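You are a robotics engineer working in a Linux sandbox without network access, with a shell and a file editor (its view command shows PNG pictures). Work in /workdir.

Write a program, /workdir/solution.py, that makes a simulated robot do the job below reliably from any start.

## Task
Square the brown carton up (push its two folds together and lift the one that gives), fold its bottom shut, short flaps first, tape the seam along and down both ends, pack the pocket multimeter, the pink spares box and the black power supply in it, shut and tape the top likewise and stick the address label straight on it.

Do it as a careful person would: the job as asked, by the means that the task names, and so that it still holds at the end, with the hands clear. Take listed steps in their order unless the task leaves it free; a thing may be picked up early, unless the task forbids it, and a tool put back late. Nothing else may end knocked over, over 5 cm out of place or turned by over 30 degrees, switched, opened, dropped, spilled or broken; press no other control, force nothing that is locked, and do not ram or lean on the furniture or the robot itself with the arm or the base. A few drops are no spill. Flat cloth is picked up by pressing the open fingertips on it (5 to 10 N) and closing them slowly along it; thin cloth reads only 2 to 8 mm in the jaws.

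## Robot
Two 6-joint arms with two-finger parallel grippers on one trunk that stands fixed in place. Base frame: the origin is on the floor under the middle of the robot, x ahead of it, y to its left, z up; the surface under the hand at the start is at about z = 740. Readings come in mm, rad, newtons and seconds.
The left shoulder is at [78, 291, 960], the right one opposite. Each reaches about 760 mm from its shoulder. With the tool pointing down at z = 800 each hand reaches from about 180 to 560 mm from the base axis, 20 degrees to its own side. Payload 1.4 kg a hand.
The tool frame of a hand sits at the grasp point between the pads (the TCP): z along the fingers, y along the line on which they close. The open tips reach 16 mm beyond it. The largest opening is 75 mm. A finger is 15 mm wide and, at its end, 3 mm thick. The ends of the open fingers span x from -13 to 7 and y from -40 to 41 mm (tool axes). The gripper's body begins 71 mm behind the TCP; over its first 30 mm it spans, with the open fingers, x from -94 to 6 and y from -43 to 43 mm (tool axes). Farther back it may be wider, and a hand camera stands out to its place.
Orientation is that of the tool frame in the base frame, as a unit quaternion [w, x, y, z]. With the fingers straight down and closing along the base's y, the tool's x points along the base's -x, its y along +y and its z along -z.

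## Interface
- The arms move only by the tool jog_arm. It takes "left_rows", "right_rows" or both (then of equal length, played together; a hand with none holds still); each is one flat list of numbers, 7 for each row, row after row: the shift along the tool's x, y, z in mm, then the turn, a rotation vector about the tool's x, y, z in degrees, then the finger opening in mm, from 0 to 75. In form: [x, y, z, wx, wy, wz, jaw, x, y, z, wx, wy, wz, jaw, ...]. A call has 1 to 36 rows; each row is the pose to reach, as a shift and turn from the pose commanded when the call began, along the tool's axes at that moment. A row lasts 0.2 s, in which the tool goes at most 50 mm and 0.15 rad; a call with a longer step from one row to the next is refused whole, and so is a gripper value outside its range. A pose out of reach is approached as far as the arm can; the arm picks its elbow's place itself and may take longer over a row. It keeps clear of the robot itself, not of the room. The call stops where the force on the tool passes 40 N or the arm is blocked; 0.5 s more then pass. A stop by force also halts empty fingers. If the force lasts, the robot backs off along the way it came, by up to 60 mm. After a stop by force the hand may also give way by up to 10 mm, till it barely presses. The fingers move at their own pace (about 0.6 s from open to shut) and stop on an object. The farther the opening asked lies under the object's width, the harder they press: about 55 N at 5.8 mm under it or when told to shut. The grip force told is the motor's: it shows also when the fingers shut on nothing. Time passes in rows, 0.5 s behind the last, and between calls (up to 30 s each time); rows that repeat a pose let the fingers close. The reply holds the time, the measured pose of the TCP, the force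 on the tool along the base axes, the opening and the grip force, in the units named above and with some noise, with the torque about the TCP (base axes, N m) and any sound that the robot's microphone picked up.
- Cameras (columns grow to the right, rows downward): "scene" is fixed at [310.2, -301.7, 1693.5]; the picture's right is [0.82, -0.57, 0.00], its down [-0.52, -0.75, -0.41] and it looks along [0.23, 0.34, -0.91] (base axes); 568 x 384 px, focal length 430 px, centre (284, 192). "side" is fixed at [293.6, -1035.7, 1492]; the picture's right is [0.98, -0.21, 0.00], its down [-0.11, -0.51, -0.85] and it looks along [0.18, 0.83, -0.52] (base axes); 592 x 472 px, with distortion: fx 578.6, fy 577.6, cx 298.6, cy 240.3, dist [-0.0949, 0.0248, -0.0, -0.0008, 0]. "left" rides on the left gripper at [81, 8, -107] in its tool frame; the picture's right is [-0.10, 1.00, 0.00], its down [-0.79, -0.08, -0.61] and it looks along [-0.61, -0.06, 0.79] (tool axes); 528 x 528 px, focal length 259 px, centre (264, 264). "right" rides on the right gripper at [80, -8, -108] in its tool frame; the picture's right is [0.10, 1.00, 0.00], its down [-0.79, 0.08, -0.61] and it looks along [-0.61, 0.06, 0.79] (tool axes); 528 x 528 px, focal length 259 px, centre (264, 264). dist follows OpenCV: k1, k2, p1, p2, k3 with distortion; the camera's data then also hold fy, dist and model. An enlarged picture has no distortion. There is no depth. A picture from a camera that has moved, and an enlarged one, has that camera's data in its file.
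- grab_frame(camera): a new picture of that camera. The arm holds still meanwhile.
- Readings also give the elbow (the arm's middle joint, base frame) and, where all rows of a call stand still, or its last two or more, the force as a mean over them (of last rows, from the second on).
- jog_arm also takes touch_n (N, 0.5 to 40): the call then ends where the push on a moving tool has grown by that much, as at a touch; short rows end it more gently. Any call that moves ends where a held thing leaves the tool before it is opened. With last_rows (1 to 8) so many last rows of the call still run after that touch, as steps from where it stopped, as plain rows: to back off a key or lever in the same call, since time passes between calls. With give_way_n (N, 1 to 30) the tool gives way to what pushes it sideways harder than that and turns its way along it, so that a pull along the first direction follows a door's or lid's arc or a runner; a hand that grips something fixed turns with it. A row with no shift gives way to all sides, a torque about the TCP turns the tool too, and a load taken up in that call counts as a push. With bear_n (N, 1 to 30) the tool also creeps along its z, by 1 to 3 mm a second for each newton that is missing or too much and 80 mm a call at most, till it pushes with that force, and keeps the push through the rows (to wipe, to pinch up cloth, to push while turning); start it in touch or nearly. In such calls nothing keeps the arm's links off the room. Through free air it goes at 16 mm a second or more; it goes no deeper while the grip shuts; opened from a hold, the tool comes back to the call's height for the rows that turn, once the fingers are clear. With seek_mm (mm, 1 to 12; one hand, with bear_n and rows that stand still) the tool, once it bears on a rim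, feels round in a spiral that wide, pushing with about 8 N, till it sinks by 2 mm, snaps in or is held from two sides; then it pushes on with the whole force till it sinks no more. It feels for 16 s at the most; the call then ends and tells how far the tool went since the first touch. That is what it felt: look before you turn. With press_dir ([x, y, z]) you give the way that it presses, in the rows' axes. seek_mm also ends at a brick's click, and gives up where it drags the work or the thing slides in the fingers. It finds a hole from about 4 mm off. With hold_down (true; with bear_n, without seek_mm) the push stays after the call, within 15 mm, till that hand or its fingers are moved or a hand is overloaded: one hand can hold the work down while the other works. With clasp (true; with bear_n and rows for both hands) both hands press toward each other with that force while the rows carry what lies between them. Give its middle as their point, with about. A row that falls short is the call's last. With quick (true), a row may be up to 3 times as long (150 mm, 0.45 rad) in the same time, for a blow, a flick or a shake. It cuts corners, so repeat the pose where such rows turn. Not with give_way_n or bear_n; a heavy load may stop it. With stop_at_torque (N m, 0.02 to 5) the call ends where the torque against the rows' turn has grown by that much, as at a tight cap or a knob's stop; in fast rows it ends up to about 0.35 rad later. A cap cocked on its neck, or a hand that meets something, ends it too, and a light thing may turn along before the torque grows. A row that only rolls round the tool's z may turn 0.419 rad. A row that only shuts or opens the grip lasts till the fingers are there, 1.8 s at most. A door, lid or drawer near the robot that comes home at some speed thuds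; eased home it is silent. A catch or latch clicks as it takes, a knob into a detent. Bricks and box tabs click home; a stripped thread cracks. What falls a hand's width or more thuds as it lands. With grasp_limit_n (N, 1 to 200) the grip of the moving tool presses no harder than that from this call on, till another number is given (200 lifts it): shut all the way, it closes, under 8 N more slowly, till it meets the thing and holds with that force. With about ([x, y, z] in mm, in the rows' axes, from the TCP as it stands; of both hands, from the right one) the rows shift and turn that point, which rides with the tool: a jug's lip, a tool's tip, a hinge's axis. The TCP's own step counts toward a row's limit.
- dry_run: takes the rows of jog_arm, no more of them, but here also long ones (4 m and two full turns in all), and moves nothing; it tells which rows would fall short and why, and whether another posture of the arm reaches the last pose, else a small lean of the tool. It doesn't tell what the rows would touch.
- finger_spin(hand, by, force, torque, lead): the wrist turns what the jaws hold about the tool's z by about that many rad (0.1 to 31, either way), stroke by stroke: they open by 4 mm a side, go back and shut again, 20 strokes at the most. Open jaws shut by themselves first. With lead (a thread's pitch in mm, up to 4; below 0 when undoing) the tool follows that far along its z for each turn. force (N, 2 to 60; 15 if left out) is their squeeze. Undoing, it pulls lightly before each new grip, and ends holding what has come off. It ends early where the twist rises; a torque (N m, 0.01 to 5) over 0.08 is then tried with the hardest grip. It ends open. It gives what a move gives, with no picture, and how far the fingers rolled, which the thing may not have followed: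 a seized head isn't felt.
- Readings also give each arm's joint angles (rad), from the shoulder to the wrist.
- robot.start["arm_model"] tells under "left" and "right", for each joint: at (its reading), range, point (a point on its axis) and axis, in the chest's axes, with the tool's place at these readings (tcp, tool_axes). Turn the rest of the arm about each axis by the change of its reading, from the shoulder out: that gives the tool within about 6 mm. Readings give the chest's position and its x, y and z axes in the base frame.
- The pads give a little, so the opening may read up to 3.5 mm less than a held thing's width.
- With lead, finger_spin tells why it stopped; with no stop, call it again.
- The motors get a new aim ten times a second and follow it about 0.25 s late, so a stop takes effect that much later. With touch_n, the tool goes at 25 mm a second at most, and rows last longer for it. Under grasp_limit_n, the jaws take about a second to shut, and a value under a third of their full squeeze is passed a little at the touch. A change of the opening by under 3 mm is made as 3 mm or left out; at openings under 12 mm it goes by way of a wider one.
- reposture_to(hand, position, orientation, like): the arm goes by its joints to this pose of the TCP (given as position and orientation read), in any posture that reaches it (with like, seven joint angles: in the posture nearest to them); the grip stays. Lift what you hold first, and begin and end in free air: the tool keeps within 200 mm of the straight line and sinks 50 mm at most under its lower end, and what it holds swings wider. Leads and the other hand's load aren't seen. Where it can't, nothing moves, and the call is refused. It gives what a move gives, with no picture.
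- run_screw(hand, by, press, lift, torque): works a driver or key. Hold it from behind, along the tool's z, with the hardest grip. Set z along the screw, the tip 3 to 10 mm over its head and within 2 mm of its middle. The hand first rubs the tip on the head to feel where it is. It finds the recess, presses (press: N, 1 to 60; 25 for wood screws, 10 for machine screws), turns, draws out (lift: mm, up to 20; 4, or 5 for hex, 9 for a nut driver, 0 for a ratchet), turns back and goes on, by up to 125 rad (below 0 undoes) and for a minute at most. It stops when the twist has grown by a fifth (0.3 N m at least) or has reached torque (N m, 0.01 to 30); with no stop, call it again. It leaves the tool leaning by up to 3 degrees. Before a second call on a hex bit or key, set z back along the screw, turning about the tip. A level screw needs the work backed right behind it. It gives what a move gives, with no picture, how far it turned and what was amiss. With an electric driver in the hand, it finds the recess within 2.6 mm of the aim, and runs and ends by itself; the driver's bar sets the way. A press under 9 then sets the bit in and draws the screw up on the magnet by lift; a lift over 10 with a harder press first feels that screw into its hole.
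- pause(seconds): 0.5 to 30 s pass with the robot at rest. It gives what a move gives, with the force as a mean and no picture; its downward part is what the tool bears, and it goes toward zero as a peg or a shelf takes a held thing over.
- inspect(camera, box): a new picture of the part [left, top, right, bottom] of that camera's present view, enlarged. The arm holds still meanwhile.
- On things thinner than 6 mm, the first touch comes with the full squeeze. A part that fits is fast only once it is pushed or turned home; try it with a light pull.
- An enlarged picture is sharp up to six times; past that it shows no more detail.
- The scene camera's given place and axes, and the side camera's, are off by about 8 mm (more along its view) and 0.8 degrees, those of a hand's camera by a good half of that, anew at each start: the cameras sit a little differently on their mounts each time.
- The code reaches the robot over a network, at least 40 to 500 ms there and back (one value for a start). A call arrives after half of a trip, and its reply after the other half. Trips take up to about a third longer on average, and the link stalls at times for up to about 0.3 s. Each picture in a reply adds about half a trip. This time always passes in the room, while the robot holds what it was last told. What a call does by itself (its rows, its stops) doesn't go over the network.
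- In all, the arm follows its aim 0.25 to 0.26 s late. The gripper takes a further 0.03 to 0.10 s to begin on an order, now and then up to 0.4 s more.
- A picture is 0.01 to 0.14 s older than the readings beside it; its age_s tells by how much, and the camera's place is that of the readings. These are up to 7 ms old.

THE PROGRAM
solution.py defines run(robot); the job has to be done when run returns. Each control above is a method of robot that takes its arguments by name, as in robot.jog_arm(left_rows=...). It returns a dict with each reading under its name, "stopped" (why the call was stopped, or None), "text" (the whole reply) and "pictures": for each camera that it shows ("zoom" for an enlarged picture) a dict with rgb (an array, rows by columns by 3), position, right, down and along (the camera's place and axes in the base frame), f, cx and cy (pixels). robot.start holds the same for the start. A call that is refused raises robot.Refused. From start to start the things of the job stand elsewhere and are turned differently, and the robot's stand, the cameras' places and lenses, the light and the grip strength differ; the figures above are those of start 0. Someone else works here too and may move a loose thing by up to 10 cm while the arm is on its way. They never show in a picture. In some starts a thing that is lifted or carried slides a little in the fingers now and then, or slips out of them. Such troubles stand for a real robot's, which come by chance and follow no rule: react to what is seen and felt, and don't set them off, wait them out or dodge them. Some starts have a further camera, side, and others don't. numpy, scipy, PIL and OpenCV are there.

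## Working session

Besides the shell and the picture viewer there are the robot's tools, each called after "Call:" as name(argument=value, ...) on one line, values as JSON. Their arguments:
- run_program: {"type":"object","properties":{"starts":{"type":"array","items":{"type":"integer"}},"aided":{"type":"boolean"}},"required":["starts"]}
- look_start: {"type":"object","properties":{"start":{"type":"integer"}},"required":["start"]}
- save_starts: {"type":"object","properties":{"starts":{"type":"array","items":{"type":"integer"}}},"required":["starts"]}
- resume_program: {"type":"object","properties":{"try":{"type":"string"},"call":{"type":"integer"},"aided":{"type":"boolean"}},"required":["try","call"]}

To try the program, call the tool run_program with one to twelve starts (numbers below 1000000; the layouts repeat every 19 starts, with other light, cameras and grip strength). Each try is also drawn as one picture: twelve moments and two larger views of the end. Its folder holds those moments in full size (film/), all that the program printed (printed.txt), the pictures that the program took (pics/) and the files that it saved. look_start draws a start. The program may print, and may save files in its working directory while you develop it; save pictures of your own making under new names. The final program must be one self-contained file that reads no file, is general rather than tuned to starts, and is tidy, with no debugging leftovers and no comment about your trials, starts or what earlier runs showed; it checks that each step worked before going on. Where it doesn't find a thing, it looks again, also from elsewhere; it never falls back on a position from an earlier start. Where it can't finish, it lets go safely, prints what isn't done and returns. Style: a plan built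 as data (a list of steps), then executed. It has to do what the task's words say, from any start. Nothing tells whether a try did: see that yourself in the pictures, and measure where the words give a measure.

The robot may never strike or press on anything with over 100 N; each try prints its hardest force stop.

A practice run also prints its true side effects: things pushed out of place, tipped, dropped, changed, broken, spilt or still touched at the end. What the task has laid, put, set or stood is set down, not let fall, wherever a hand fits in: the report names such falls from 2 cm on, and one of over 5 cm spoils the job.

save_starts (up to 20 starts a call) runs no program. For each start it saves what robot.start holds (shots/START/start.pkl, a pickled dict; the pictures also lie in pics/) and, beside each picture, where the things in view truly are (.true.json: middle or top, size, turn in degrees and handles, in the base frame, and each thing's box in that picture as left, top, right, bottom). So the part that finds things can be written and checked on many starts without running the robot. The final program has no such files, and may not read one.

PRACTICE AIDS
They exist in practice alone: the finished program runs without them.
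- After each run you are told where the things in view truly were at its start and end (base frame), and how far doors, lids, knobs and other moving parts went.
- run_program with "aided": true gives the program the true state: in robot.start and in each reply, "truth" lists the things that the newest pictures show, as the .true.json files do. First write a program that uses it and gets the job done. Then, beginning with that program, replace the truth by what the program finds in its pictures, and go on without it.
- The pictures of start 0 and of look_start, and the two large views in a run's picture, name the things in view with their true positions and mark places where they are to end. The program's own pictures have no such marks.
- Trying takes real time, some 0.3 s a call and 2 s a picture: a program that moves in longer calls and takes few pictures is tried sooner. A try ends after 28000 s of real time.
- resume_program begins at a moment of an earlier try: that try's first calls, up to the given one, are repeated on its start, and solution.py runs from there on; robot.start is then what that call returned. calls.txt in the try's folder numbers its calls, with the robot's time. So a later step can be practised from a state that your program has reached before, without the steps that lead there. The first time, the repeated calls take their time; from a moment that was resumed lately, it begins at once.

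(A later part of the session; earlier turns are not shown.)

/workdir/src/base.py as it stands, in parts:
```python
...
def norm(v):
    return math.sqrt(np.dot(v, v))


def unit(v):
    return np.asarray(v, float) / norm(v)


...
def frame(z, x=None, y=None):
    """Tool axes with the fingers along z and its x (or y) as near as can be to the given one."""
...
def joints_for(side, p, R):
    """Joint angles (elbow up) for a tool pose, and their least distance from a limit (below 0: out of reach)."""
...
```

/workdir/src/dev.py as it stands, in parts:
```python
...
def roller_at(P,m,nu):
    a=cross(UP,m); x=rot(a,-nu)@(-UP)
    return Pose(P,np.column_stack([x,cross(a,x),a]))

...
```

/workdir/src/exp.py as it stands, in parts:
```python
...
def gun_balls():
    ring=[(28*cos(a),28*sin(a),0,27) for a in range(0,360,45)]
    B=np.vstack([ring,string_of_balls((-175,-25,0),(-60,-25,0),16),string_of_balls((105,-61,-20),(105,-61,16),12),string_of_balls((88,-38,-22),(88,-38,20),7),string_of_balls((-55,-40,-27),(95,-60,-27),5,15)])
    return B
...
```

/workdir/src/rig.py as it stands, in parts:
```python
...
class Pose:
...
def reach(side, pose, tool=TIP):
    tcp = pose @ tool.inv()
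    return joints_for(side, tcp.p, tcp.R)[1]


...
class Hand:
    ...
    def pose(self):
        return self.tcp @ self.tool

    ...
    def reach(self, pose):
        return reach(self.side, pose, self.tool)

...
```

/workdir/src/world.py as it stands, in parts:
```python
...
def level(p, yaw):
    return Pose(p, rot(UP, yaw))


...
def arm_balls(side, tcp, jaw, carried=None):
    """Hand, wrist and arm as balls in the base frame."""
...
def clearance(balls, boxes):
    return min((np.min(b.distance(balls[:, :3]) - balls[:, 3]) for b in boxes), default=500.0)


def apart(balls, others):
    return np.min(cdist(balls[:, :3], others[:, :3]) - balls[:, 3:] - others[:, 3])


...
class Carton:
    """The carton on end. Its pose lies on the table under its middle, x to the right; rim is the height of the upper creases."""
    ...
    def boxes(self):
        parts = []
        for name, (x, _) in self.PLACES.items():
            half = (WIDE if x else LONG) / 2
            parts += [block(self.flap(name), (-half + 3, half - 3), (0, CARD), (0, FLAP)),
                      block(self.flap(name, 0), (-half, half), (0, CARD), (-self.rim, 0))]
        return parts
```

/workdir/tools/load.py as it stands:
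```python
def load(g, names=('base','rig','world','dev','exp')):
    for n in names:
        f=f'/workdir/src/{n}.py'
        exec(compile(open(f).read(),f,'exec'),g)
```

View /workdir/v/a.png

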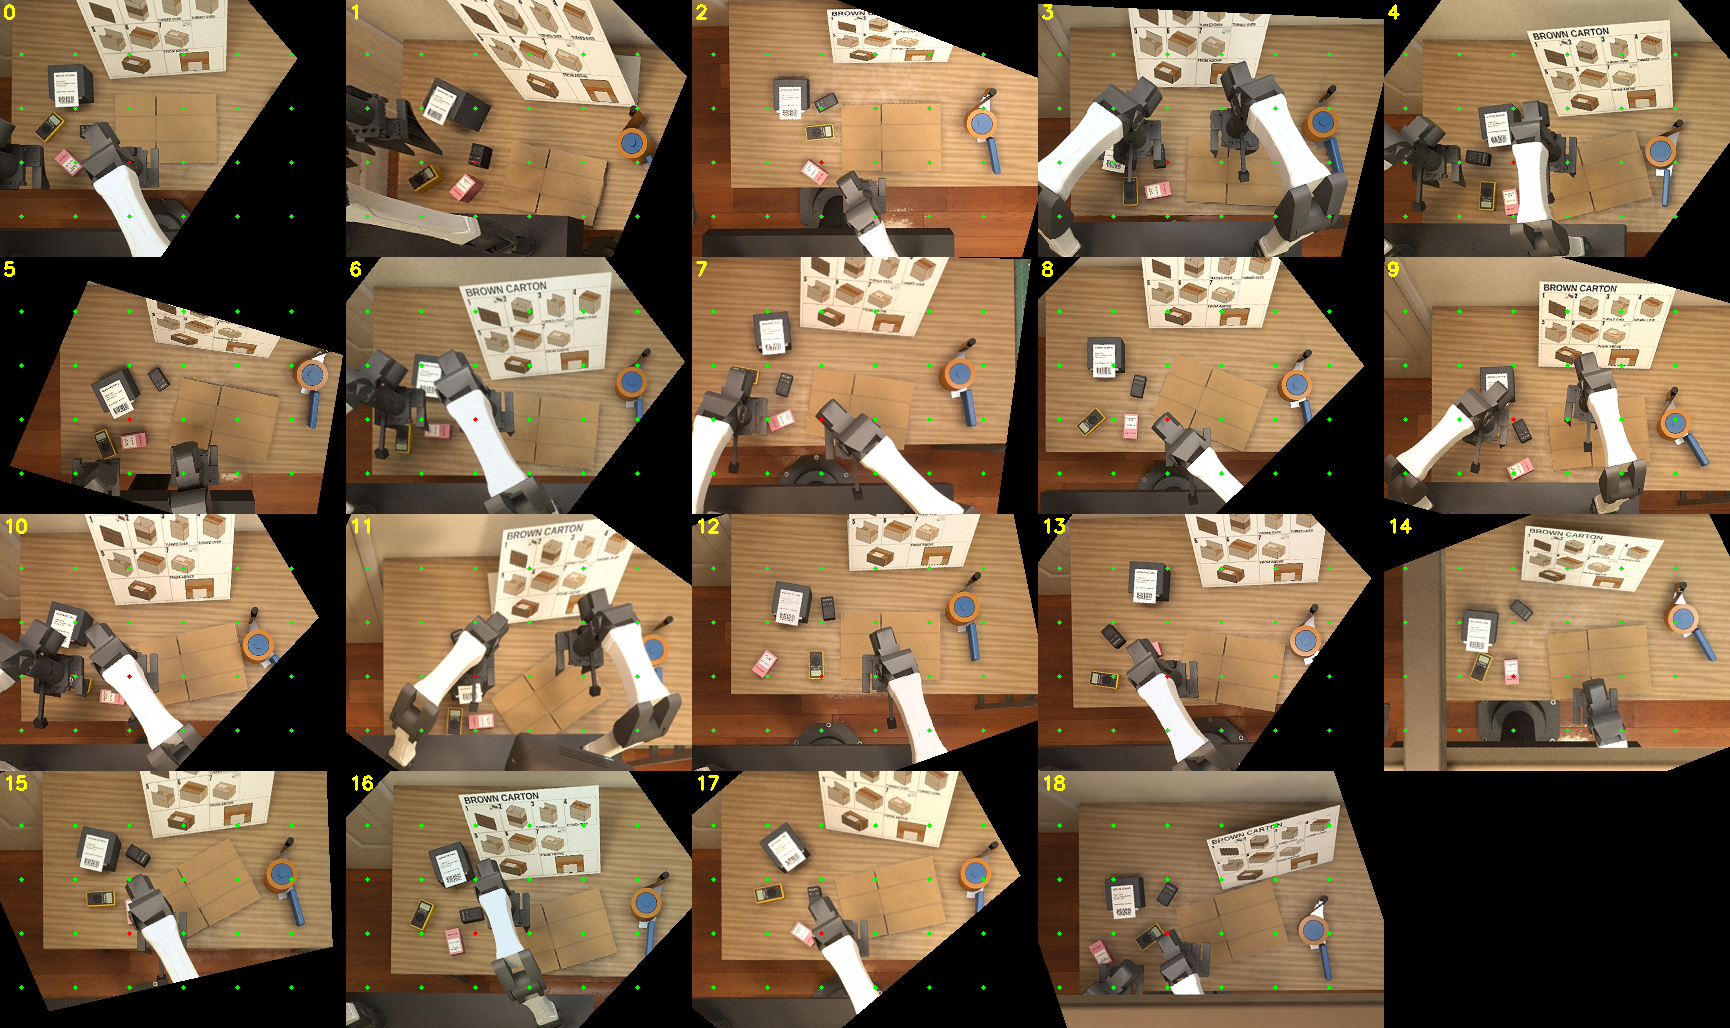

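```bash
cd /workdir && cat > /tmp/hold.py <<'E'
import sys,os; sys.path.insert(0,'/workdir/tools'); os.chdir('/tmp')
from load import load; load(globals())
B=gun_balls(); carried=np.column_stack([GRIP.inv()@B[:,:3],B[:,3]]); tool=GRIP.inv()@Pose(ROLLER)
def study(cx,cy,yaw,rim):
    box=Carton(level((cx,cy,TABLE),yaw),rim,left=90,right=90,near=90,far=90); u,t=box.pose.R[:,0],box.pose.R[:,1]
    first=[(150,-50,12),(125,-50,12),(125,0,12),(100,16,5),(50,16,-5),(15,16,-10)]
    last=[(15,16,-10),(-50,16,-28),(-110,16,-46),(-140,5,-50),(-125,-55,-52),(-190,-55,-45)]
    P=lambda w:[roller_at(box.at(x,0,z),-u,nu) for x,z,nu in w]
    rr=min(reach('right',p,tool) for p in P(first+last))
    R=np.vstack([arm_balls('right',p@tool.inv(),22,carried) for p in P(last)])
    rc=min(clearance(arm_balls('right',p@tool.inv(),22),box.boxes()+[TABLE_TOP]) for p in P(first+last))
    best=(-99,)
    for x in (-80,-40):
      for lu in (15,30,45,60):
        for lt in (15,30,45):
          z=unit(u*math.tan(math.radians(lu))-t*math.tan(math.radians(lt))-UP)
          for ro in (-90,-45,0,45):
            g=Pose(box.at(x,55,3.5),rot(z,ro)@frame(z,x=-u)); re=reach('left',g)
            if re<0.15: continue
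            b=arm_balls('left',g@TIP.inv(),0); far=np.linalg.norm(b[:,:3]-g.p,axis=1)>60
            s=min(apart(b,R),clearance(b[far],box.boxes())+8)
            if s>best[0]: best=(round(s),x,lu,lt,ro,round(re,2))
    return round(rr,2),round(rc),best
for cx,cy in ((400,-150),(420,-110),(450,-170),(490,-180)):
    for yaw in (-65,-50,-35): print(cx,cy,yaw,study(cx,cy,yaw,172),study(cx,cy,yaw,103))
E
python3 /tmp/hold.py
```

```text
400 -150 -65 (np.float64(0.42), 96, (-2, -80, 60, 45, -90, np.float64(0.49))) (np.float64(0.42), 96, (10, -80, 60, 45, 0, np.float64(0.56)))
400 -150 -50 (np.float64(0.49), 96, (31, -80, 30, 45, -45, np.float64(0.53))) (np.float64(0.41), 96, (32, -80, 15, 45, -45, 0.17))
400 -150 -35 (np.float64(0.26), 96, (32, -80, 15, 45, -45, np.float64(0.63))) (np.float64(0.12), 96, (32, -80, 15, 45, -45, np.float64(0.75)))
420 -110 -65 (np.float64(0.45), 96, (-20, -80, 60, 45, -90, np.float64(0.48))) (np.float64(0.45), 96, (-2, -80, 60, 45, 0, np.float64(0.5)))
420 -110 -50 (np.float64(0.59), 96, (31, -80, 30, 45, -45, np.float64(0.39))) (np.float64(0.47), 96, (31, -80, 30, 45, -45, np.float64(0.6)))
420 -110 -35 (np.float64(0.39), 96, (32, -80, 15, 45, -45, np.float64(0.51))) (np.float64(0.28), 96, (32, -80, 15, 45, -45, np.float64(0.72)))
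450 -170 -65 (np.float64(0.55), 96, (-15, -80, 60, 45, -90, np.float64(0.5))) (np.float64(0.55), 96, (-3, -80, 60, 45, -90, np.float64(0.5)))
450 -170 -50 (np.float64(0.49), 96, (31, -80, 30, 45, -90, np.float64(0.42))) (np.float64(0.35), 96, (31, -80, 30, 45, -45, 0.18))
450 -170 -35 (np.float64(0.21), 96, (32, -80, 15, 45, -45, 0.33)) (np.float64(0.06), 96, (32, -80, 15, 45, -45, 0.57))
490 -180 -65 (np.float64(0.65), 96, (-23, -80, 60, 45, -90, np.float64(0.52))) (np.float64(0.54), 96, (-16, -80, 60, 45, -90, np.float64(0.52)))
490 -180 -50 (np.float64(0.49), 96, (29, -80, 45, 45, 0, 0.25)) (np.float64(0.33), 96, (30, -80, 45, 45, 0, 0.51))
490 -180 -35 (0.1, 96, (31, -80, 30, 45, -45, 0.62)) (np.float64(0.08), 96, (31, -80, 30, 45, -45, np.float64(0.77)))
```

```bash
cd /workdir
for n in 017 019 030; do echo "## $n"; tail -n +3 runs/${n}_start10/solution.py; cut -c1-170 runs/${n}_start10/log.txt; done
```

```text
## 017
def drag(rig,c,u,c2,u2):
    off={'left':-70,'right':190}
    A={s:easy(s,c+u*off[s]+UP*9) for s in SIDES}
    up=lambda D,h:{s:D[s]+UP*h for s in SIDES}
    rig.go({**up(A,100),'left_jaw':0,'right_jaw':0},up(A,20)); line(rig,'over')
    rig.go(up(A,-5),speed=40); line(rig,'touch')
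    z={s:rig.hands[s].pose.p[2] for s in SIDES}
    for k in (0,.5,1,1,1):
        uk=heading(bearing(u)+k*wrap(bearing(u2)-bearing(u))); ck=c+(c2-c)*k
        B={s:Pose((*(ck+uk*off[s])[:2],rig.hands[s].pose.p[2]),A[s].R) for s in SIDES}
        rig.go({**B,'left_push':-UP*4,'right_push':-UP*4},speed=60); line(rig,'drag')
        if k:
            for h in rig.hands.values(): h.trim(UP)
    for h in rig.hands.values(): h.bias*=0
    rig.go({'left_push':0*UP,'right_push':0*UP},up(B,100)); line(rig,'off')
def run(robot):
    rig,S=begin(robot); c,u,t=carton_truth()
    for s in SIDES: rig.sync(s,rig.hands[s].goal); L(rig.now['text'][:200].replace('\n',' '))
    line(rig,'sync')
    drag(rig,c,u,vec(400,-130,TABLE),heading(-90)); c,u,t=carton_truth()
    mark(rig,'dragged')
clock: 0.8 left_position: [311.0, 123.0, 955.7] left_orientation: [0.002, 0.001, 1.0, 0.0] left_force: [-1.0, 0.3, -0.2] left_wrist_torque: [0.01, 0.01, 0.01] left_grip_w
clock: 1.7 left_position: [311.0, 123.0, 955.8] left_orientation: [0.002, 0.001, 1.0, 0.0] left_force: [-0.5, -0.1, -0.4] left_wrist_torque: [0.02, -0.02, -0.04] left_gri
sync l m[ 0.  -0.1  0.1] f[-0.7  0.7 -0.6] r m[0. 0. 0.] f[-0.  0. -0.] lw=2 C [430.0, -145.0, 742.0] -79.0 0
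over l m[1.1 1.5 1.2] f[-5.4  3.2 -1.8] r m[ 0.6 -1.3  2.1] f[-21.4   2.7  -2.9] lw=2 C [430.0, -145.0, 742.0] -79.0 0
touch l m[0.4 1.  7. ] f[ 3.6 -3.7 -8.1] r m[-0.4 -1.   6.9] f[-6.8  1.1 -8.2] lw=2 C [430.0, -145.0, 742.0] -79.0 0
drag l m[0.3 1.1 0.5] f[-2.5  2.5 -4.8] r m[-0.  -1.   0.5] f[ 9.2 -0.2 -4.9] lw=2 C [430.0, -145.0, 742.0] -79.0 0
drag l m[ 6.1 -5.3  1. ] f[-8.7  8.8 -2.5] r m[20.4 -3.9 -1.3] f[ 5.5  1.3 -3.8] lw=2 C [426.0, -144.0, 742.0] -80.0 0
drag l m[ 2.4 -1.8 -0.1] f[-0.7  0.3 -2.8] r m[ 9.7 -1.7  0.1] f[-10.3   2.2  -4.1] lw=2 C [408.0, -133.0, 742.0] -87.0 0
drag l m[-0.8  0.  -0.8] f[-1.2  3.1 -3.1] r m[-4.1  0.3  1.2] f[ 2.8  0.7 -6.5] lw=2 C [403.0, -131.0, 742.0] -89.0 0
drag l m[ 0.4  1.2 -0.2] f[-3.6  2.3 -3.9] r m[-4.2  0.   0.4] f[-5.5  0.8 -3.4] lw=2 C [402.0, -131.0, 742.0] -89.0 0
off l m[ 0.   1.  -1.1] f[  9.8 -12.2   4.5] r m[-0.9 -0.2 -2. ] f[ 2.3 -2.3  3.6] lw=2 C [402.0, -131.0, 742.0] -89.0 0
MARK dragged call 10
## 019
def run(robot):
    rig,S=begin(robot,'017','dragged'); c,u,t=carton_truth(); l,r=rig.left,rig.right
    R={'left':frame(u*sin(35)-UP*cos(35),x=-t),'right':frame(-u*sin(20)-UP*cos(20),x=-t)}
    P={'left':c-u*121,'right':c+u*272-t*10}
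    G={s:Pose(P[s],R[s]) for s in SIDES}; up=lambda D,h:{s:D[s]+UP*h for s in SIDES}
    L([reach(s,G[s]) for s in SIDES])
    rig.go(up(G,90),up(G,25)); rig.go(up(G,-3),speed=30); line(rig,'down')
    z0={s:rig.hands[s].pose.p[2] for s in SIDES}; L(z0)
    lv=lambda g,z:Pose((*g.p[:2],z),g.R)
    rig.go({'left':lv(G['left'],z0['left']),'left_push':-UP*3,'right':lv(G['right'],z0['right']+10)},{'right':lv(G['right'],z0['right']+6.5)},speed=30); line(rig,'set')
    d=lambda: L('   dist',round(norm(r.pose.p-l.pose.p),1),vec(*(rig.hands[s].pose.p[2]-z0[s] for s in SIDES)))
    r.trim(); rig.go({'right':r.goal}); line(rig,'trim'); rig.go({'right':r.goal+(-u*30)},speed=30); line(rig,'in'); d()
    for h in (l,r): h.goal=Pose(h.pose.p,h.goal.R)
    rig.go({'right_push':-u*6,'left_push':u*5-UP*3},speed=40); line(rig,'in'); d()
    A0,B0=l.pose.p,r.pose.p; span=norm(B0-A0)
    def folds(th,be):
        f=lambda th,be:(u*220*(1-cos(be))+UP*220*sin(be),u*(220+150*cos(th-be))+UP*150*sin(th-be))
        (a,b),(a0,b0)=f(th,be),f(2,0)
        return A0+a-a0,B0+b-b0
    def to(th,be,F,down=0):
        a,b=folds(th,be); n=unit(b-a)
        rig.go({'left':Pose(a,R['left']),'right':Pose(b,R['right']),'left_push':n*F-UP*down,'right_push':-n*F},speed=70); line(rig,f'th{th} be{be} F{F}')
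        L('    want',round(norm(b-a),1),'got',round(norm(r.pose.p-l.pose.p),1))
    to(2,0,12,3); to(12,0,14,3); to(22,0,18,3); to(35,0,18,3)
    snap(rig,'up','side',c+u*75,280)
    mark(rig,'given',c=c,u=u,t=t,R=R,A0=A0,B0=B0,z0=z0)
    for th,be,F in ((50,0,15),(65,0,12),(80,0,10),(95,10,9),(110,25,8),(125,40,8),(137,52,8)):
        to(th,be,F)
        if th in (80,137): snap(rig,'bend','side',c+UP*100,300)
    mark(rig,'bent',c=c,u=u,t=t,R=R,A0=A0,B0=B0,z0=z0)
    for th,be,F in ((125,37,6),(110,20,3),(95,5,1),(90,0,0)): to(th,be,F)
    rig.go({'left':l.goal+(-u*10+UP*30),'right':r.goal+(u*30+UP*10)}); line(rig,'free'); snap(rig,'free','side',c+UP*100,300)
    rig.pause(5); line(rig,'later')
    mark(rig,'square')
[np.float64(1.0104656694925098), np.float64(0.6673944995669467)]
down l m[ 1.2 -2.2  4.1] F[-2.6  1.   5.2] r m[-3.9  3.8  5.7] F[-3.   1.9  7.9] lw=2 C [402.0, -131.0, 742.0] -89.0 0
{'left': np.float64(741.1338078879402), 'right': np.float64(742.6845280178712)}
set l m[ 1.  -1.4 -0.1] F[ 1.8 -1.6  1.4] r m[0.7 0.7 0.5] F[-2.5  1.1  1.1] lw=2 C [402.0, -131.0, 742.0] -89.0 0
trim l m[ 1.  -1.3 -0.1] F[ 2.  -2.   1.6] r m[0.4 0.5 0.3] F[-0.1  0.4  1.1] lw=2 C [402.0, -131.0, 742.0] -89.0 0
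in l m[ 1.  -1.3 -0.1] F[ 1.8 -1.5  1.4] r m[-1.1 -1.1 -1.5] F[ 1.4 -1.4 -1.1] lw=2 C [402.0, -120.0, 742.0] -89.0 0
   dist 363.0 [-0.1  5. ]
in l m[ 0.5 -1.6  0.4] F[-3.9  5.1  3.2] r m[-5.   3.7  0.9] F[ 0.3 -5.  -0.6] lw=2 C [404.0, -118.0, 742.0] -91.0 0
   dist 357.8 [0.3 5.9]
th2 be0 F12 l m[ 0.7 -1.6  1.3] F[-1.9 12.4  1.8] r m[-2.   2.7 -0. ] F[  2.  -13.4  -0.7] lw=2 C [404.0, -117.0, 742.0] -91.0 0
    want 357.8 got 353.5
th12 be0 F14 l m[ 1.8 -1.8  1.5] F[-0.1 13.1  1.3] r m[ 0.6  1.6 -1.6] F[ -0.9 -13.2   0.3] lw=2 C [406.0, -117.0, 749.0] -91.0 4
    want 356.1 got 352.5
th22 be0 F18 l m[ 6.5 -4.3  3.1] F[-1.1 17.5 -1.9] r m[-1.2  2.  -2.2] F[  1.9 -17.1   2.5] lw=20 C [409.0, -118.0, 742.0] -92.0 0
    want 351.7 got 345.0
th35 be0 F18 l m[ 7.3 -4.6  3. ] F[-0.9 18.3 -2.3] r m[-1.3  0.3 -2. ] F[  0.3 -16.3   6.6] lw=33 C [409.0, -118.0, 742.0] -92.0 0
    want 342.2 got 336.6
MARK given call 21
th50 be0 F15 l m[ 8.2 -4.3  5.4] F[ 2.  13.6 -2.7] r m[-0.6 -2.  -1.1] F[  1.6 -14.2  11.3] lw=50 C [409.0, -118.0, 743.0] -93.0 1
    want 326.0 got 322.0
th65 be0 F12 l m[ 8.1 -3.2  5.6] F[ 0.3 13.3 -1.7] r m[ 3.  13.2  7.4] F[  1.8 -10.2  16.7] lw=74 C [409.0, -118.0, 744.0] -93.0 1
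    want 304.4 got 291.0
th80 be0 F10 l m[  6.1 -18.2  16.2] F[ 3.3  1.1 -2.8] r m[ 2.4 19.2  3.9] F[-0.5 -1.3  2.8] lw=101 C [405.0, -136.0, 751.0] -93.0 5
    want 277.8 got 240.2
th95 be10 F9 l m[  5.4 -18.6  15. ] F[ 0.3  0.6 -2.8] r m[ 2.9 16.5  1.7] F[ 3.4 -2.  -0.1] lw=114 C [405.0, -137.0, 769.0] -93.0 14
    want 245.5 got 208.5
th110 be25 F8 l m[  3.5 -16.   13. ] F[ 0.1  1.1 -2.6] r m[ 3.  16.9  3. ] F[ 2.  -1.6 -0.1] lw=128 C [404.0, -142.0, 796.0] -93.0 29
    want 208.9 got 174.7
th125 be40 F8 l m[ 3.  -6.6  4.8] F[-2.9  7.2 -1.6] r m[ 0.  10.2  1.8] F[-0.9 -5.  -0.7] lw=135 C [404.0, -148.0, 815.0] -94.0 42
    want 170.2 got 153.7
th137 be52 F8 l m[ 2.3 11.1 -9.3] F[-3.6 13.6 -2.5] r m[-1.7 -2.8  0.5] F[ -0.1 -12.1   4. ] lw=135 C [404.0, -155.0, 823.0] -95.0 48
    want 138.8 got 151.8
MARK bent call 30
th125 be37 F6 l m[ 2.  -8.9  5.6] F[ 4.  -0.1 -0.9] r m[0.9 6.4 1.2] F[-0.3 -2.5  0.5] lw=135 C [403.0, -147.0, 812.0] -94.0 39
    want 170.4 got 154.8
th110 be20 F3 l m[ 1.5 -6.   5.1] F[ 0.9 -0.5  0.1] r m[-0.5  6.3  0.7] F[-2.  -1.  -0.2] lw=120 C [403.0, -132.0, 783.0] -92.0 22
    want 209.5 got 196.7
th95 be5 F1 l m[ 0.3 -1.4  2. ] F[-1.   0.5  1. ] r m[-0.4  4.2  0.8] F[ 3.2 -0.2  2.1] lw=103 C [403.0, -126.0, 751.0] -92.0 5
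    want 246.2 got 240.9
th90 be0 F0 l m[-0.8  0.5  0.1] F[-1.2  0.5  0.8] r m[-0.8  2.7  0.8] F[-1.7  0.1  0.6] lw=98 C [403.0, -128.0, 742.0] -92.0 0
    want 257.7 got 256.4
free l m[ 0.7  0.6 -0.6] F[ 0.8 -0.9 -1.3] r m[-1.1  1.1 -1.1] F[-2.2 -0.  -0.6] lw=90 C [403.0, -128.0, 742.0] -92.0 0
later l m[ 0.9  0.5 -0.4] F[ 0.4 -0.4 -1. ] r m[-0.9  1.  -1. ] F[-1.4  0.2 -0.4] lw=90 C [403.0, -128.0, 742.0] -92.0 0
MARK square call 37
## 030
def flap_grip(H,u,p,psi=45):
    t=cross(UP,u); perp=t*sin(p)+UP*cos(p)
    return Pose(H-perp*56-u*20,frame(u*sin(psi)+perp*cos(psi),x=-u*cos(psi)+perp*sin(psi)))
def stand_up(rig,C,u,C2,u2,far=172):
    l=rig.left; t=cross(UP,u); t2=cross(UP,u2); l.use(Pose((0,0,0)))
    H=C-t*48+UP*76; E=H+t*far-UP*152
    def entry(p): g=flap_grip(H,u,90); return g.turned(-u,p-90)
    for p in range(90,130,5):
        g=entry(p); pre=g-g.R[:,2]*70; L(p,l.room(pre,45),l.reach(pre),l.reach(g))
        if l.room(pre,45)>15: break
    rig.travel('left',pre,45)
    rig.go({'left':g},speed=80); line(rig,'in',['left']); snap(rig,'in','left')
    g=flap_grip(H,u,90).turned(-u,p-90,E)
    rig.go({'left':g,'left_jaw':0},speed=50,rest=5,grasp_limit_n=20); line(rig,'grip',['left']); L('width',l.width); snap(rig,'grip','scene',C,280)
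    H2=C2+t2*76; H2[2]=TABLE+far
    rig.go({'left':flap_grip(vec(*(H+H2)[:2]/2,TABLE+math.hypot(far,152)+12),unit(u+u2),138)},speed=80,turn=25); line(rig,'up',['left']); snap(rig,'up','scene',C,280)
    rig.go({'left':flap_grip(H2+UP*45,u2,165)},{'left':flap_grip(H2+UP*15,u2,180)},speed=80,turn=25); line(rig,'over',['left']); L('width',l.width)
    rig.go({'left':flap_grip(H2-UP*2,u2,180)},speed=30); line(rig,'down',['left'])
    snap(rig,'down','scene',C,280)
    g=flap_grip(H2,u2,180); rig.go({'left':g},{'left_jaw':30,'rows':3},{'left':g-g.R[:,2]*80},speed=80); line(rig,'off',['left']); l.use(TIP)
    snap(rig,'off','scene',C,280)
def run(robot):
    rig,S=begin(robot,'019','square'); c=vec(*TR['brown carton']['centre']); u=heading(TR['brown carton']['yaw']); c[2]=819
    true_world(rig); rig.world['carton']=[block(level((*c[:2],TABLE),bearing(u)),(-114,114),(-124,124),(0,157))]
    rig.go({'left':rig.left.goal+(-u*15+UP*50),'right':rig.right.goal+u*20})
    rig.travel('right',easy('right',vec(350,-480,950)))
    stand_up(rig,c,u,vec(420,-120,864),heading(-65))
    mark(rig,'stood')
90 -36.0 -0.3361952324964059 -0.10585958640087378
95 -32.29587097482556 -0.1580891351145821 0.026819068816946734
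100 -19.15214826698832 0.03263051961995145 0.16490567901986974
105 -7.648484436126427 0.22782285846671013 0.30514196934573046
110 5.0228254541367505 0.3768431791946325 0.44438128542038235
115 16.702972497081248 0.40442931558384343 0.5799613436462072
in l m[-0.4  0.1  0.2] F[-0.9  1.8  1.4] lw=90 C [403.0, -128.0, 742.0] -92.0 0
grip l m[-0.6  0.9 -1.7] F[-0.2  0.  -0.9] kB=-2 ft=1 lw=90 C [414.0, -121.0, 790.0] -94.0 22
width 3.0
up l m[-1.9  2.5 -3.2] F[-2.1  2.9 -1.8] kB=-2 ft=1 lw=87 C [338.0, -112.0, 836.0] -81.0 46
over l m[-0.4  2.8 -1.4] F[-4.5  3.3 -2.7] kB=-2 ft=1 lw=87 C [351.0, -140.0, 872.0] -66.0 87
width 3.0
down l m[-0.1  2.4 -0.8] F[ 3.6 -2.   2.4] kB=1 ft=1 lw=87 C [348.0, -141.0, 864.0] -67.0 90
off l m[ 0.5  0.5 -0.8] F[ 3.6 -2.4  1.7] kB=1 ft=1 lw=87 C [347.0, -141.0, 864.0] -67.0 90
MARK stood call 53
```

```bash
cd /workdir && ls -l --time-style=full-iso runs/034_start10 | head -20; ls -l --time-style=full-iso solution.py; cat runs/034_start10/calls.txt | tail -5; python3 - <<'E'
import json
for s in (0,10,11):
    tr={}
    for c in('scene','side'): tr.update({x['name']:x for x in json.load(open(f'/workdir/shots/{s}/pics/000_{c}.true.json'))['things']})
    for n,x in tr.items():
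        if s==10 or 'carton' not in n: print(s,{k:v for k,v in x.items() if k!='box'})
E
```

```text
total 5192
-rw-r--r-- 1 agent agent    1633 1970-01-01 00:00:00.000000000 +0000 calls.txt
drwxr-xr-x 2 agent agent    4096 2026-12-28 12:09:36.296450685 +0000 film
-rw-r--r-- 1 agent agent 1276205 1970-01-01 00:00:00.000000000 +0000 film.png
-rw-r--r-- 1 agent agent    1722 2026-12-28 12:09:08.645807275 +0000 log.txt
-rw-r--r-- 1 agent agent 1506028 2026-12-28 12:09:08.645807275 +0000 mark_by.pkl
-rw-r--r-- 1 agent agent 1501601 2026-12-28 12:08:26.934934761 +0000 mark_long.pkl
-rw-r--r-- 1 agent agent    5026 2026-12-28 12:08:24.200447238 +0000 p01_long_scene.pkl
-rw-r--r-- 1 agent agent  324981 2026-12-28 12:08:24.196447238 +0000 p01_long_scene.png
-rw-r--r-- 1 agent agent    5096 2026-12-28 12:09:07.548582150 +0000 p02_by_side.pkl
-rw-r--r-- 1 agent agent  322956 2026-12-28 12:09:07.544449311 +0000 p02_by_side.png
-rw-r--r-- 1 agent agent    5096 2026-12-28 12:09:08.644871594 +0000 p03_by_scene.pkl
-rw-r--r-- 1 agent agent  322427 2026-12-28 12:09:08.640449363 +0000 p03_by_scene.png
drwxr-xr-x 2 agent agent    4096 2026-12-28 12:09:08.491729476 +0000 pics
-rw-r--r-- 1 agent agent       0 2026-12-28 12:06:57.566873803 +0000 printed.txt
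-rw-r--r-- 1 agent agent    2017 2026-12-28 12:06:57.296075399 +0000 solution.py
-rw-r--r-- 1 agent agent    6263 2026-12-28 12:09:06.514241319 +0000 springs.pkl
-rw-r--r-- 1 agent agent 1444 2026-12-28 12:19:42.436479662 +0000 solution.py
85 273.4 s jog_arm
86 281.6 s jog_arm
87 282.7 s jog_arm
88 282.9 s inspect
89 283.3 s inspect
0 {'name': 'pocket multimeter', 'centre': [516.0, 271.0, 754.0], 'size': [55.0, 105.0, 29.0], 'yaw': -132.0, 'tilt': 0, 'foot_top_z': [740.0, 769.0]}
0 {'name': 'pink spares box', 'centre': [389.0, 198.0, 754.0], 'size': [50.0, 90.0, 28.0], 'yaw': 136.0, 'tilt': 0, 'foot_top_z': [740.0, 768.0]}
0 {'name': 'black power supply', 'centre': [501.0, 120.0, 755.0], 'size': [45.0, 80.0, 30.0], 'yaw': 1.0, 'tilt': 0, 'foot_top_z': [740.0, 770.0]}
0 {'name': 'address label', 'centre': [629.0, 182.0, 815.0], 'size': [76.0, 114.0, 0.0], 'yaw': -87.0, 'tilt': 0, 'foot_top_z': [814.0, 816.0]}
10 {'name': 'brown carton', 'centre': [430.0, -145.0, 742.0], 'size': [220.0, 96.0, 4.0], 'yaw': -79.0, 'tilt': 0, 'foot_top_z': [740.0, 743.0]}
10 {'name': 'pocket multimeter', 'centre': [382.0, 202.0, 754.0], 'size': [55.0, 105.0, 29.0], 'yaw': -12.0, 'tilt': 0, 'foot_top_z': [740.0, 769.0]}
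10 {'name': 'brown carton inside', 'top': [389.0, -154.0, 818.0], 'size': [208.0, 138.0], 'yaw': -79.0}
10 {'name': 'pink spares box', 'centre': [331.0, 70.0, 754.0], 'size': [50.0, 90.0, 28.0], 'yaw': -5.0, 'tilt': 0, 'foot_top_z': [740.0, 768.0]}
10 {'name': 'black power supply', 'centre': [424.0, 75.0, 755.0], 'size': [45.0, 80.0, 30.0], 'yaw': 140.0, 'tilt': 0, 'foot_top_z': [740.0, 770.0]}
10 {'name': 'address label', 'centre': [557.0, 225.0, 815.0], 'size': [76.0, 114.0, 0.0], 'yaw': -106.0, 'tilt': 0, 'foot_top_z': [814.0, 816.0]}
10 {'name': 'brown carton left bottom flap', 'centre': [343.0, -127.0, 748.0], 'handles': [[318.0, -156.0, 749.0]], 'moves': 'turns', 'axis': [0.19, -0.98, 0.03], 'pivot': [380.0, -120.0, 748.0], 'now': 0.0, 'shut_open': [90.0, 0.0]}
10 {'name': 'brown carton front bottom flap', 'centre': [346.0, -162.0, 742.0], 'handles': [[309.0, -133.0, 742.0]], 'moves': 'turns', 'axis': [-0.19, 0.98, 0.0], 'pivot': [383.0, -155.0, 742.0], 'now': 0.0, 'shut_open': [90.0, 0.0]}
10 {'name': 'brown carton left wall', 'centre': [423.0, -111.0, 748.0], 'moves': 'turns', 'axis': [-0.98, -0.19, 0.0], 'pivot': [438.0, -185.0, 749.0], 'now': 2.0, 'shut_open': [90.0, 0.0]}
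10 {'name': 'brown carton left top flap', 'centre': [504.0, -95.0, 748.0], 'handles': [[534.0, -89.0, 748.0]], 'moves': 'turns', 'axis': [-0.19, 0.98, -0.03], 'pivot': [467.0, -102.0, 748.0], 'now': 0.0, 'shut_open': [90.0, 0.0]}
10 {'name': 'brown carton front top flap', 'centre': [515.0, -129.0, 742.0], 'handles': [[544.0, -123.0, 742.0]], 'moves': 'turns', 'axis': [0.19, -0.98, 0.0], 'pivot': [478.0, -136.0, 742.0], 'now': 0.0, 'shut_open': [90.0, 0.0]}
10 {'name': 'brown carton back bottom flap', 'centre': [374.0, -309.0, 751.0], 'handles': [[352.0, -350.0, 751.0]], 'moves': 'turns', 'axis': [0.19, -0.98, 0.0], 'pivot': [412.0, -302.0, 751.0], 'now': 0.0, 'shut_open': [90.0, 0.0]}
10 {'name': 'brown carton back wall', 'centre': [459.0, -293.0, 751.0], 'moves': 'turns', 'axis': [-0.98, -0.19, 0.0], 'pivot': [480.0, -400.0, 749.0], 'now': 178.0, 'shut_open': [90.0, 0.0]}
10 {'name': 'label feeder', 'centre': [582.0, 218.0, 777.0], 'size': [120.0, 118.0, 75.0], 'yaw': -106.0, 'tilt': 0, 'foot_top_z': [740.0, 815.0]}
10 {'name': 'brown carton right bottom flap', 'centre': [385.0, -343.0, 744.0], 'handles': [[351.0, -325.0, 744.0]], 'moves': 'turns', 'axis': [-0.19, 0.98, -0.03], 'pivot': [423.0, -336.0, 744.0], 'now': -0.0, 'shut_open': [90.0, 0.0]}
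10 {'name': 'brown carton right wall', 'centre': [466.0, -327.0, 744.0], 'moves': 'turns', 'axis': [-0.98, -0.19, 0.0], 'pivot': [451.0, -253.0, 743.0], 'now': 2.0, 'shut_open': [90.0, 0.0]}
11 {'name': 'pocket multimeter', 'centre': [227.0, 108.0, 754.0], 'size': [55.0, 105.0, 29.0], 'yaw': -95.0, 'tilt': 0, 'foot_top_z': [740.0, 769.0]}
11 {'name': 'pink spares box', 'centre': [227.0, 11.0, 754.0], 'size': [50.0, 90.0, 28.0], 'yaw': -176.0, 'tilt': 0, 'foot_top_z': [740.0, 768.0]}
11 {'name': 'black power supply', 'centre': [521.0, 86.0, 755.0], 'size': [45.0, 80.0, 30.0], 'yaw': -67.0, 'tilt': 0, 'foot_top_z': [740.0, 770.0]}
11 {'name': 'address label', 'centre': [339.0, 60.0, 815.0], 'size': [76.0, 114.0, 0.0], 'yaw': -84.0, 'tilt': 0, 'foot_top_z': [814.0, 816.0]}
11 {'name': 'label feeder', 'centre': [365.0, 63.0, 777.0], 'size': [120.0, 118.0, 75.0], 'yaw': -84.0, 'tilt': 0, 'foot_top_z': [740.0, 815.0]}
```

```bash
cd /workdir && cat > /tmp/dims.py <<'E'
import json,numpy as np,collections
D=collections.defaultdict(list)
for s in range(19):
    tr={}
    for c in('scene','side'): tr.update({x['name']:x for x in json.load(open(f'/workdir/shots/{s}/pics/000_{c}.true.json'))['things']})
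    if 'brown carton' not in tr: continue
    a,b=tr['brown carton'],tr.get('brown carton back wall')
    y=np.radians(a['yaw']); R=np.array([[np.cos(y),np.sin(y),0],[-np.sin(y),np.cos(y),0],[0,0,1]])
    for n,x in tr.items():
        if n.startswith('brown carton ') and 'pivot' in x:
            D[n].append(np.r_[R@(np.array(x['centre'])-a['centre']),R@(np.array(x['pivot'])-a['centre'])])
    if 'label feeder' in tr and 'address label' in tr:
        f,l=tr['label feeder'],tr['address label']; y=np.radians(f['yaw']); R=np.array([[np.cos(y),np.sin(y),0],[-np.sin(y),np.cos(y),0],[0,0,1]]); D['label'].append(R@(np.array(l['centre'])-f['centre']))
np.set_printoptions(precision=1,suppress=True)
for n,v in D.items(): print(n,len(v),np.mean(v,0))
E
python3 /tmp/dims.py
cat > /tmp/pack.py <<'E'
import sys,os; sys.path.insert(0,'/workdir/tools'); os.chdir('/tmp')
from load import load; load(globals())
for cx,cy in ((400,-150),(500,-170)):
  box=Carton(level((cx,cy,TABLE),-50),99.5); u,t=box.pose.R[:,0],box.pose.R[:,1]; B=box.boxes()
  for tc in (0,34):
    for ut in (-30,-15,0,15,30,45,60,75):
        best=(-99,)
        for le in range(-25,45,5):
            for side in (0,4,8):
                g=Pose(box.pose@vec(ut,tc,36),rot(u,side)@frame(u*sin(le)-UP*cos(le),x=-u))
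                re=min(joints_for('left',g.p+h,g.R)[1] for h in (0,-g.R[:,2]*160))
                if re<0.08: continue
                c=min(clearance(arm_balls('left',g-g.R[:,2]*h,62),B) for h in (0,30,60,90))
                if c>best[0]+0.5: best=(round(c,1),le,side,round(re,2))
        print(cx,tc,ut,best)
E
python3 /tmp/pack.py | sed 's/np.float64//g' | paste - - - - 
```

```text
brown carton left wall 16 [-35.1   0.    6.   39.9  -0.2   7. ]
brown carton left bottom flap 16 [-35.2 -82.4   6.  -35.2 -44.2   6. ]
brown carton front bottom flap 16 [ -0.2 -86.4   0.   -0.  -48.2   0. ]
brown carton left top flap 16 [-34.9  82.5   6.  -34.9  44.2   6. ]
brown carton front top flap 16 [ 0.3 86.2  0.   0.2 48.3  0. ]
brown carton back wall 16 [150.   -0.3   9.  259.9  -0.6   7. ]
brown carton back bottom flap 16 [149.9 -86.6   9.  150.  -48.6   9. ]
brown carton back top flap 12 [149.9  86.    9.  150.   48.    9. ]
brown carton right wall 12 [185.1  -0.8   2.  109.9  -0.4   1. ]
label 6 [  0.  -25.9  38. ]
brown carton right bottom flap 11 [184.7 -83.2   2.  184.9 -45.    2. ]
brown carton right top flap 1 [185.7  82.7   2.  185.8  44.4   2. ]
400 0 -30 ((-7.8), 15, 0, 0.26)	400 0 -15 ((-7.2), 25, 0, (0.72))	400 0 0 ((-6.5), 25, 0, 0.52)	400 0 15 ((-8.3), 40, 0, (1.09))
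400 0 30 ((-14.8), 35, 0, 0.71)	400 0 45 ((-16.0), 30, 0, 0.13)	400 0 60 ((-14.8), 40, 0, 0.54)	400 0 75 ((-11.7), 40, 0, 0.29)
400 34 -30 ((-7.6), 30, 8, (0.96))	400 34 -15 ((-7.2), 25, 8, (0.73))	400 34 0 ((-6.5), 25, 8, 0.53)	400 34 15 ((-8.3), 40, 8, (1.09))
400 34 30 ((-14.8), 35, 4, 0.73)	400 34 45 ((-16.0), 30, 0, 0.14)	400 34 60 ((-14.8), 40, 4, 0.55)	400 34 75 ((-11.7), 40, 4, 0.31)
500 0 -30 ((-13.6), 35, 0, 0.38)	500 0 -15 ((-9.0), 35, 0, 0.13)	500 0 0 ((-10.0), 40, 0, 0.21)	500 0 15 (-99,)
500 0 30 (-99,)	500 0 45 (-99,)	500 0 60 (-99,)	500 0 75 (-99,)
500 34 -30 ((-13.9), 35, 4, 0.36)	500 34 -15 ((-9.5), 35, 8, 0.13)	500 34 0 ((-11.9), 40, 4, 0.18)	500 34 15 (-99,)
500 34 30 (-99,)	500 34 45 (-99,)	500 34 60 (-99,)	500 34 75 (-99,)
```

```bash
cd /workdir && cat > /tmp/pack.py <<'E'
import sys,os; sys.path.insert(0,'/workdir/tools'); os.chdir('/tmp')
from load import load; load(globals())
for cx,cy in ((400,-150),(500,-170)):
  box=Carton(level((cx,cy,TABLE),-50),99.5); u,t=box.pose.R[:,0],box.pose.R[:,1]; B=box.boxes()
  for tc in (-34,34):
    for ut in (-45,-30,-15,0,15,30,45,60):
        best=(-99,)
        for le in range(-30,40,3):
            for side in (-7,0,7):
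                g=Pose(box.pose@vec(ut,tc,36),rot(u,side)@frame(u*sin(le)-UP*cos(le),x=-u))
                c=min(clearance(arm_balls('right',g+UP*h,62),B) for h in (0,30,60,90))
                if c>best[0]: best=(round(c,1),le,side,[round(joints_for('right',g.p+UP*h,g.R)[1],2) for h in (0,90,170)])
        print(cx,tc,ut,best)
E
python3 /tmp/pack.py | sed 's/np.float64//g; s/[()]//g' | paste - - - - 
```

```text
400 -34 -45 -5.2, 0, -7, [0.78, 0.47, 0.17]	400 -34 -30 -5.2, 9, -7, [0.75, 0.5, 0.2]	400 -34 -15 -5.7, -3, -7, [0.74, 0.44, 0.15]	400 -34 0 -5.2, 3, -7, [0.77, 0.47, 0.17]
400 -34 15 -5.2, 9, -7, [0.81, 0.5, 0.2]	400 -34 30 -5.2, 9, -7, [0.8, 0.5, 0.2]	400 -34 45 -5.3, 15, -7, [0.85, 0.55, 0.25]	400 -34 60 -5.7, 24, -7, [0.9, 0.63, 0.33]
400 34 -45 -5.2, 0, 7, [0.76, 0.69, 0.39]	400 34 -30 -5.2, 9, 7, [0.73, 0.72, 0.43]	400 34 -15 -5.7, -3, 7, [0.85, 0.65, 0.36]	400 34 0 -5.2, 3, 7, [0.84, 0.68, 0.38]
400 34 15 -5.2, 9, 7, [0.84, 0.71, 0.42]	400 34 30 -5.2, 9, 7, [0.87, 0.71, 0.41]	400 34 45 -5.3, 15, 7, [0.87, 0.75, 0.46]	400 34 60 -5.7, 24, 7, [0.86, 0.83, 0.54]
500 -34 -45 -5.2, 0, -7, [0.54, 0.27, -0.05]	500 -34 -30 -5.2, 9, -7, [0.62, 0.34, 0.02]	500 -34 -15 -5.7, -3, -7, [0.46, 0.19, -0.16]	500 -34 0 -5.2, 3, -7, [0.51, 0.23, -0.11]
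500 -34 15 -5.2, 9, -7, [0.57, 0.29, -0.05]	500 -34 30 -5.2, 9, -7, [0.55, 0.27, -0.09]	500 -34 45 -5.3, 15, -7, [0.62, 0.34, -0.0]	500 -34 60 -5.7, 24, -7, [0.75, 0.47, 0.15]
500 34 -45 -5.2, 0, 7, [0.74, 0.46, 0.13]	500 34 -30 -5.2, 9, 7, [0.82, 0.54, 0.22]	500 34 -15 -5.7, -3, 7, [0.64, 0.36, -0.03]	500 34 0 -5.2, 3, 7, [0.7, 0.42, 0.05]
500 34 15 -5.2, 9, 7, [0.76, 0.48, 0.12]	500 34 30 -5.2, 9, 7, [0.73, 0.45, 0.06]	500 34 45 -5.3, 15, 7, [0.8, 0.52, 0.15]	500 34 60 -5.7, 24, 7, [0.92, 0.64, 0.32]
```

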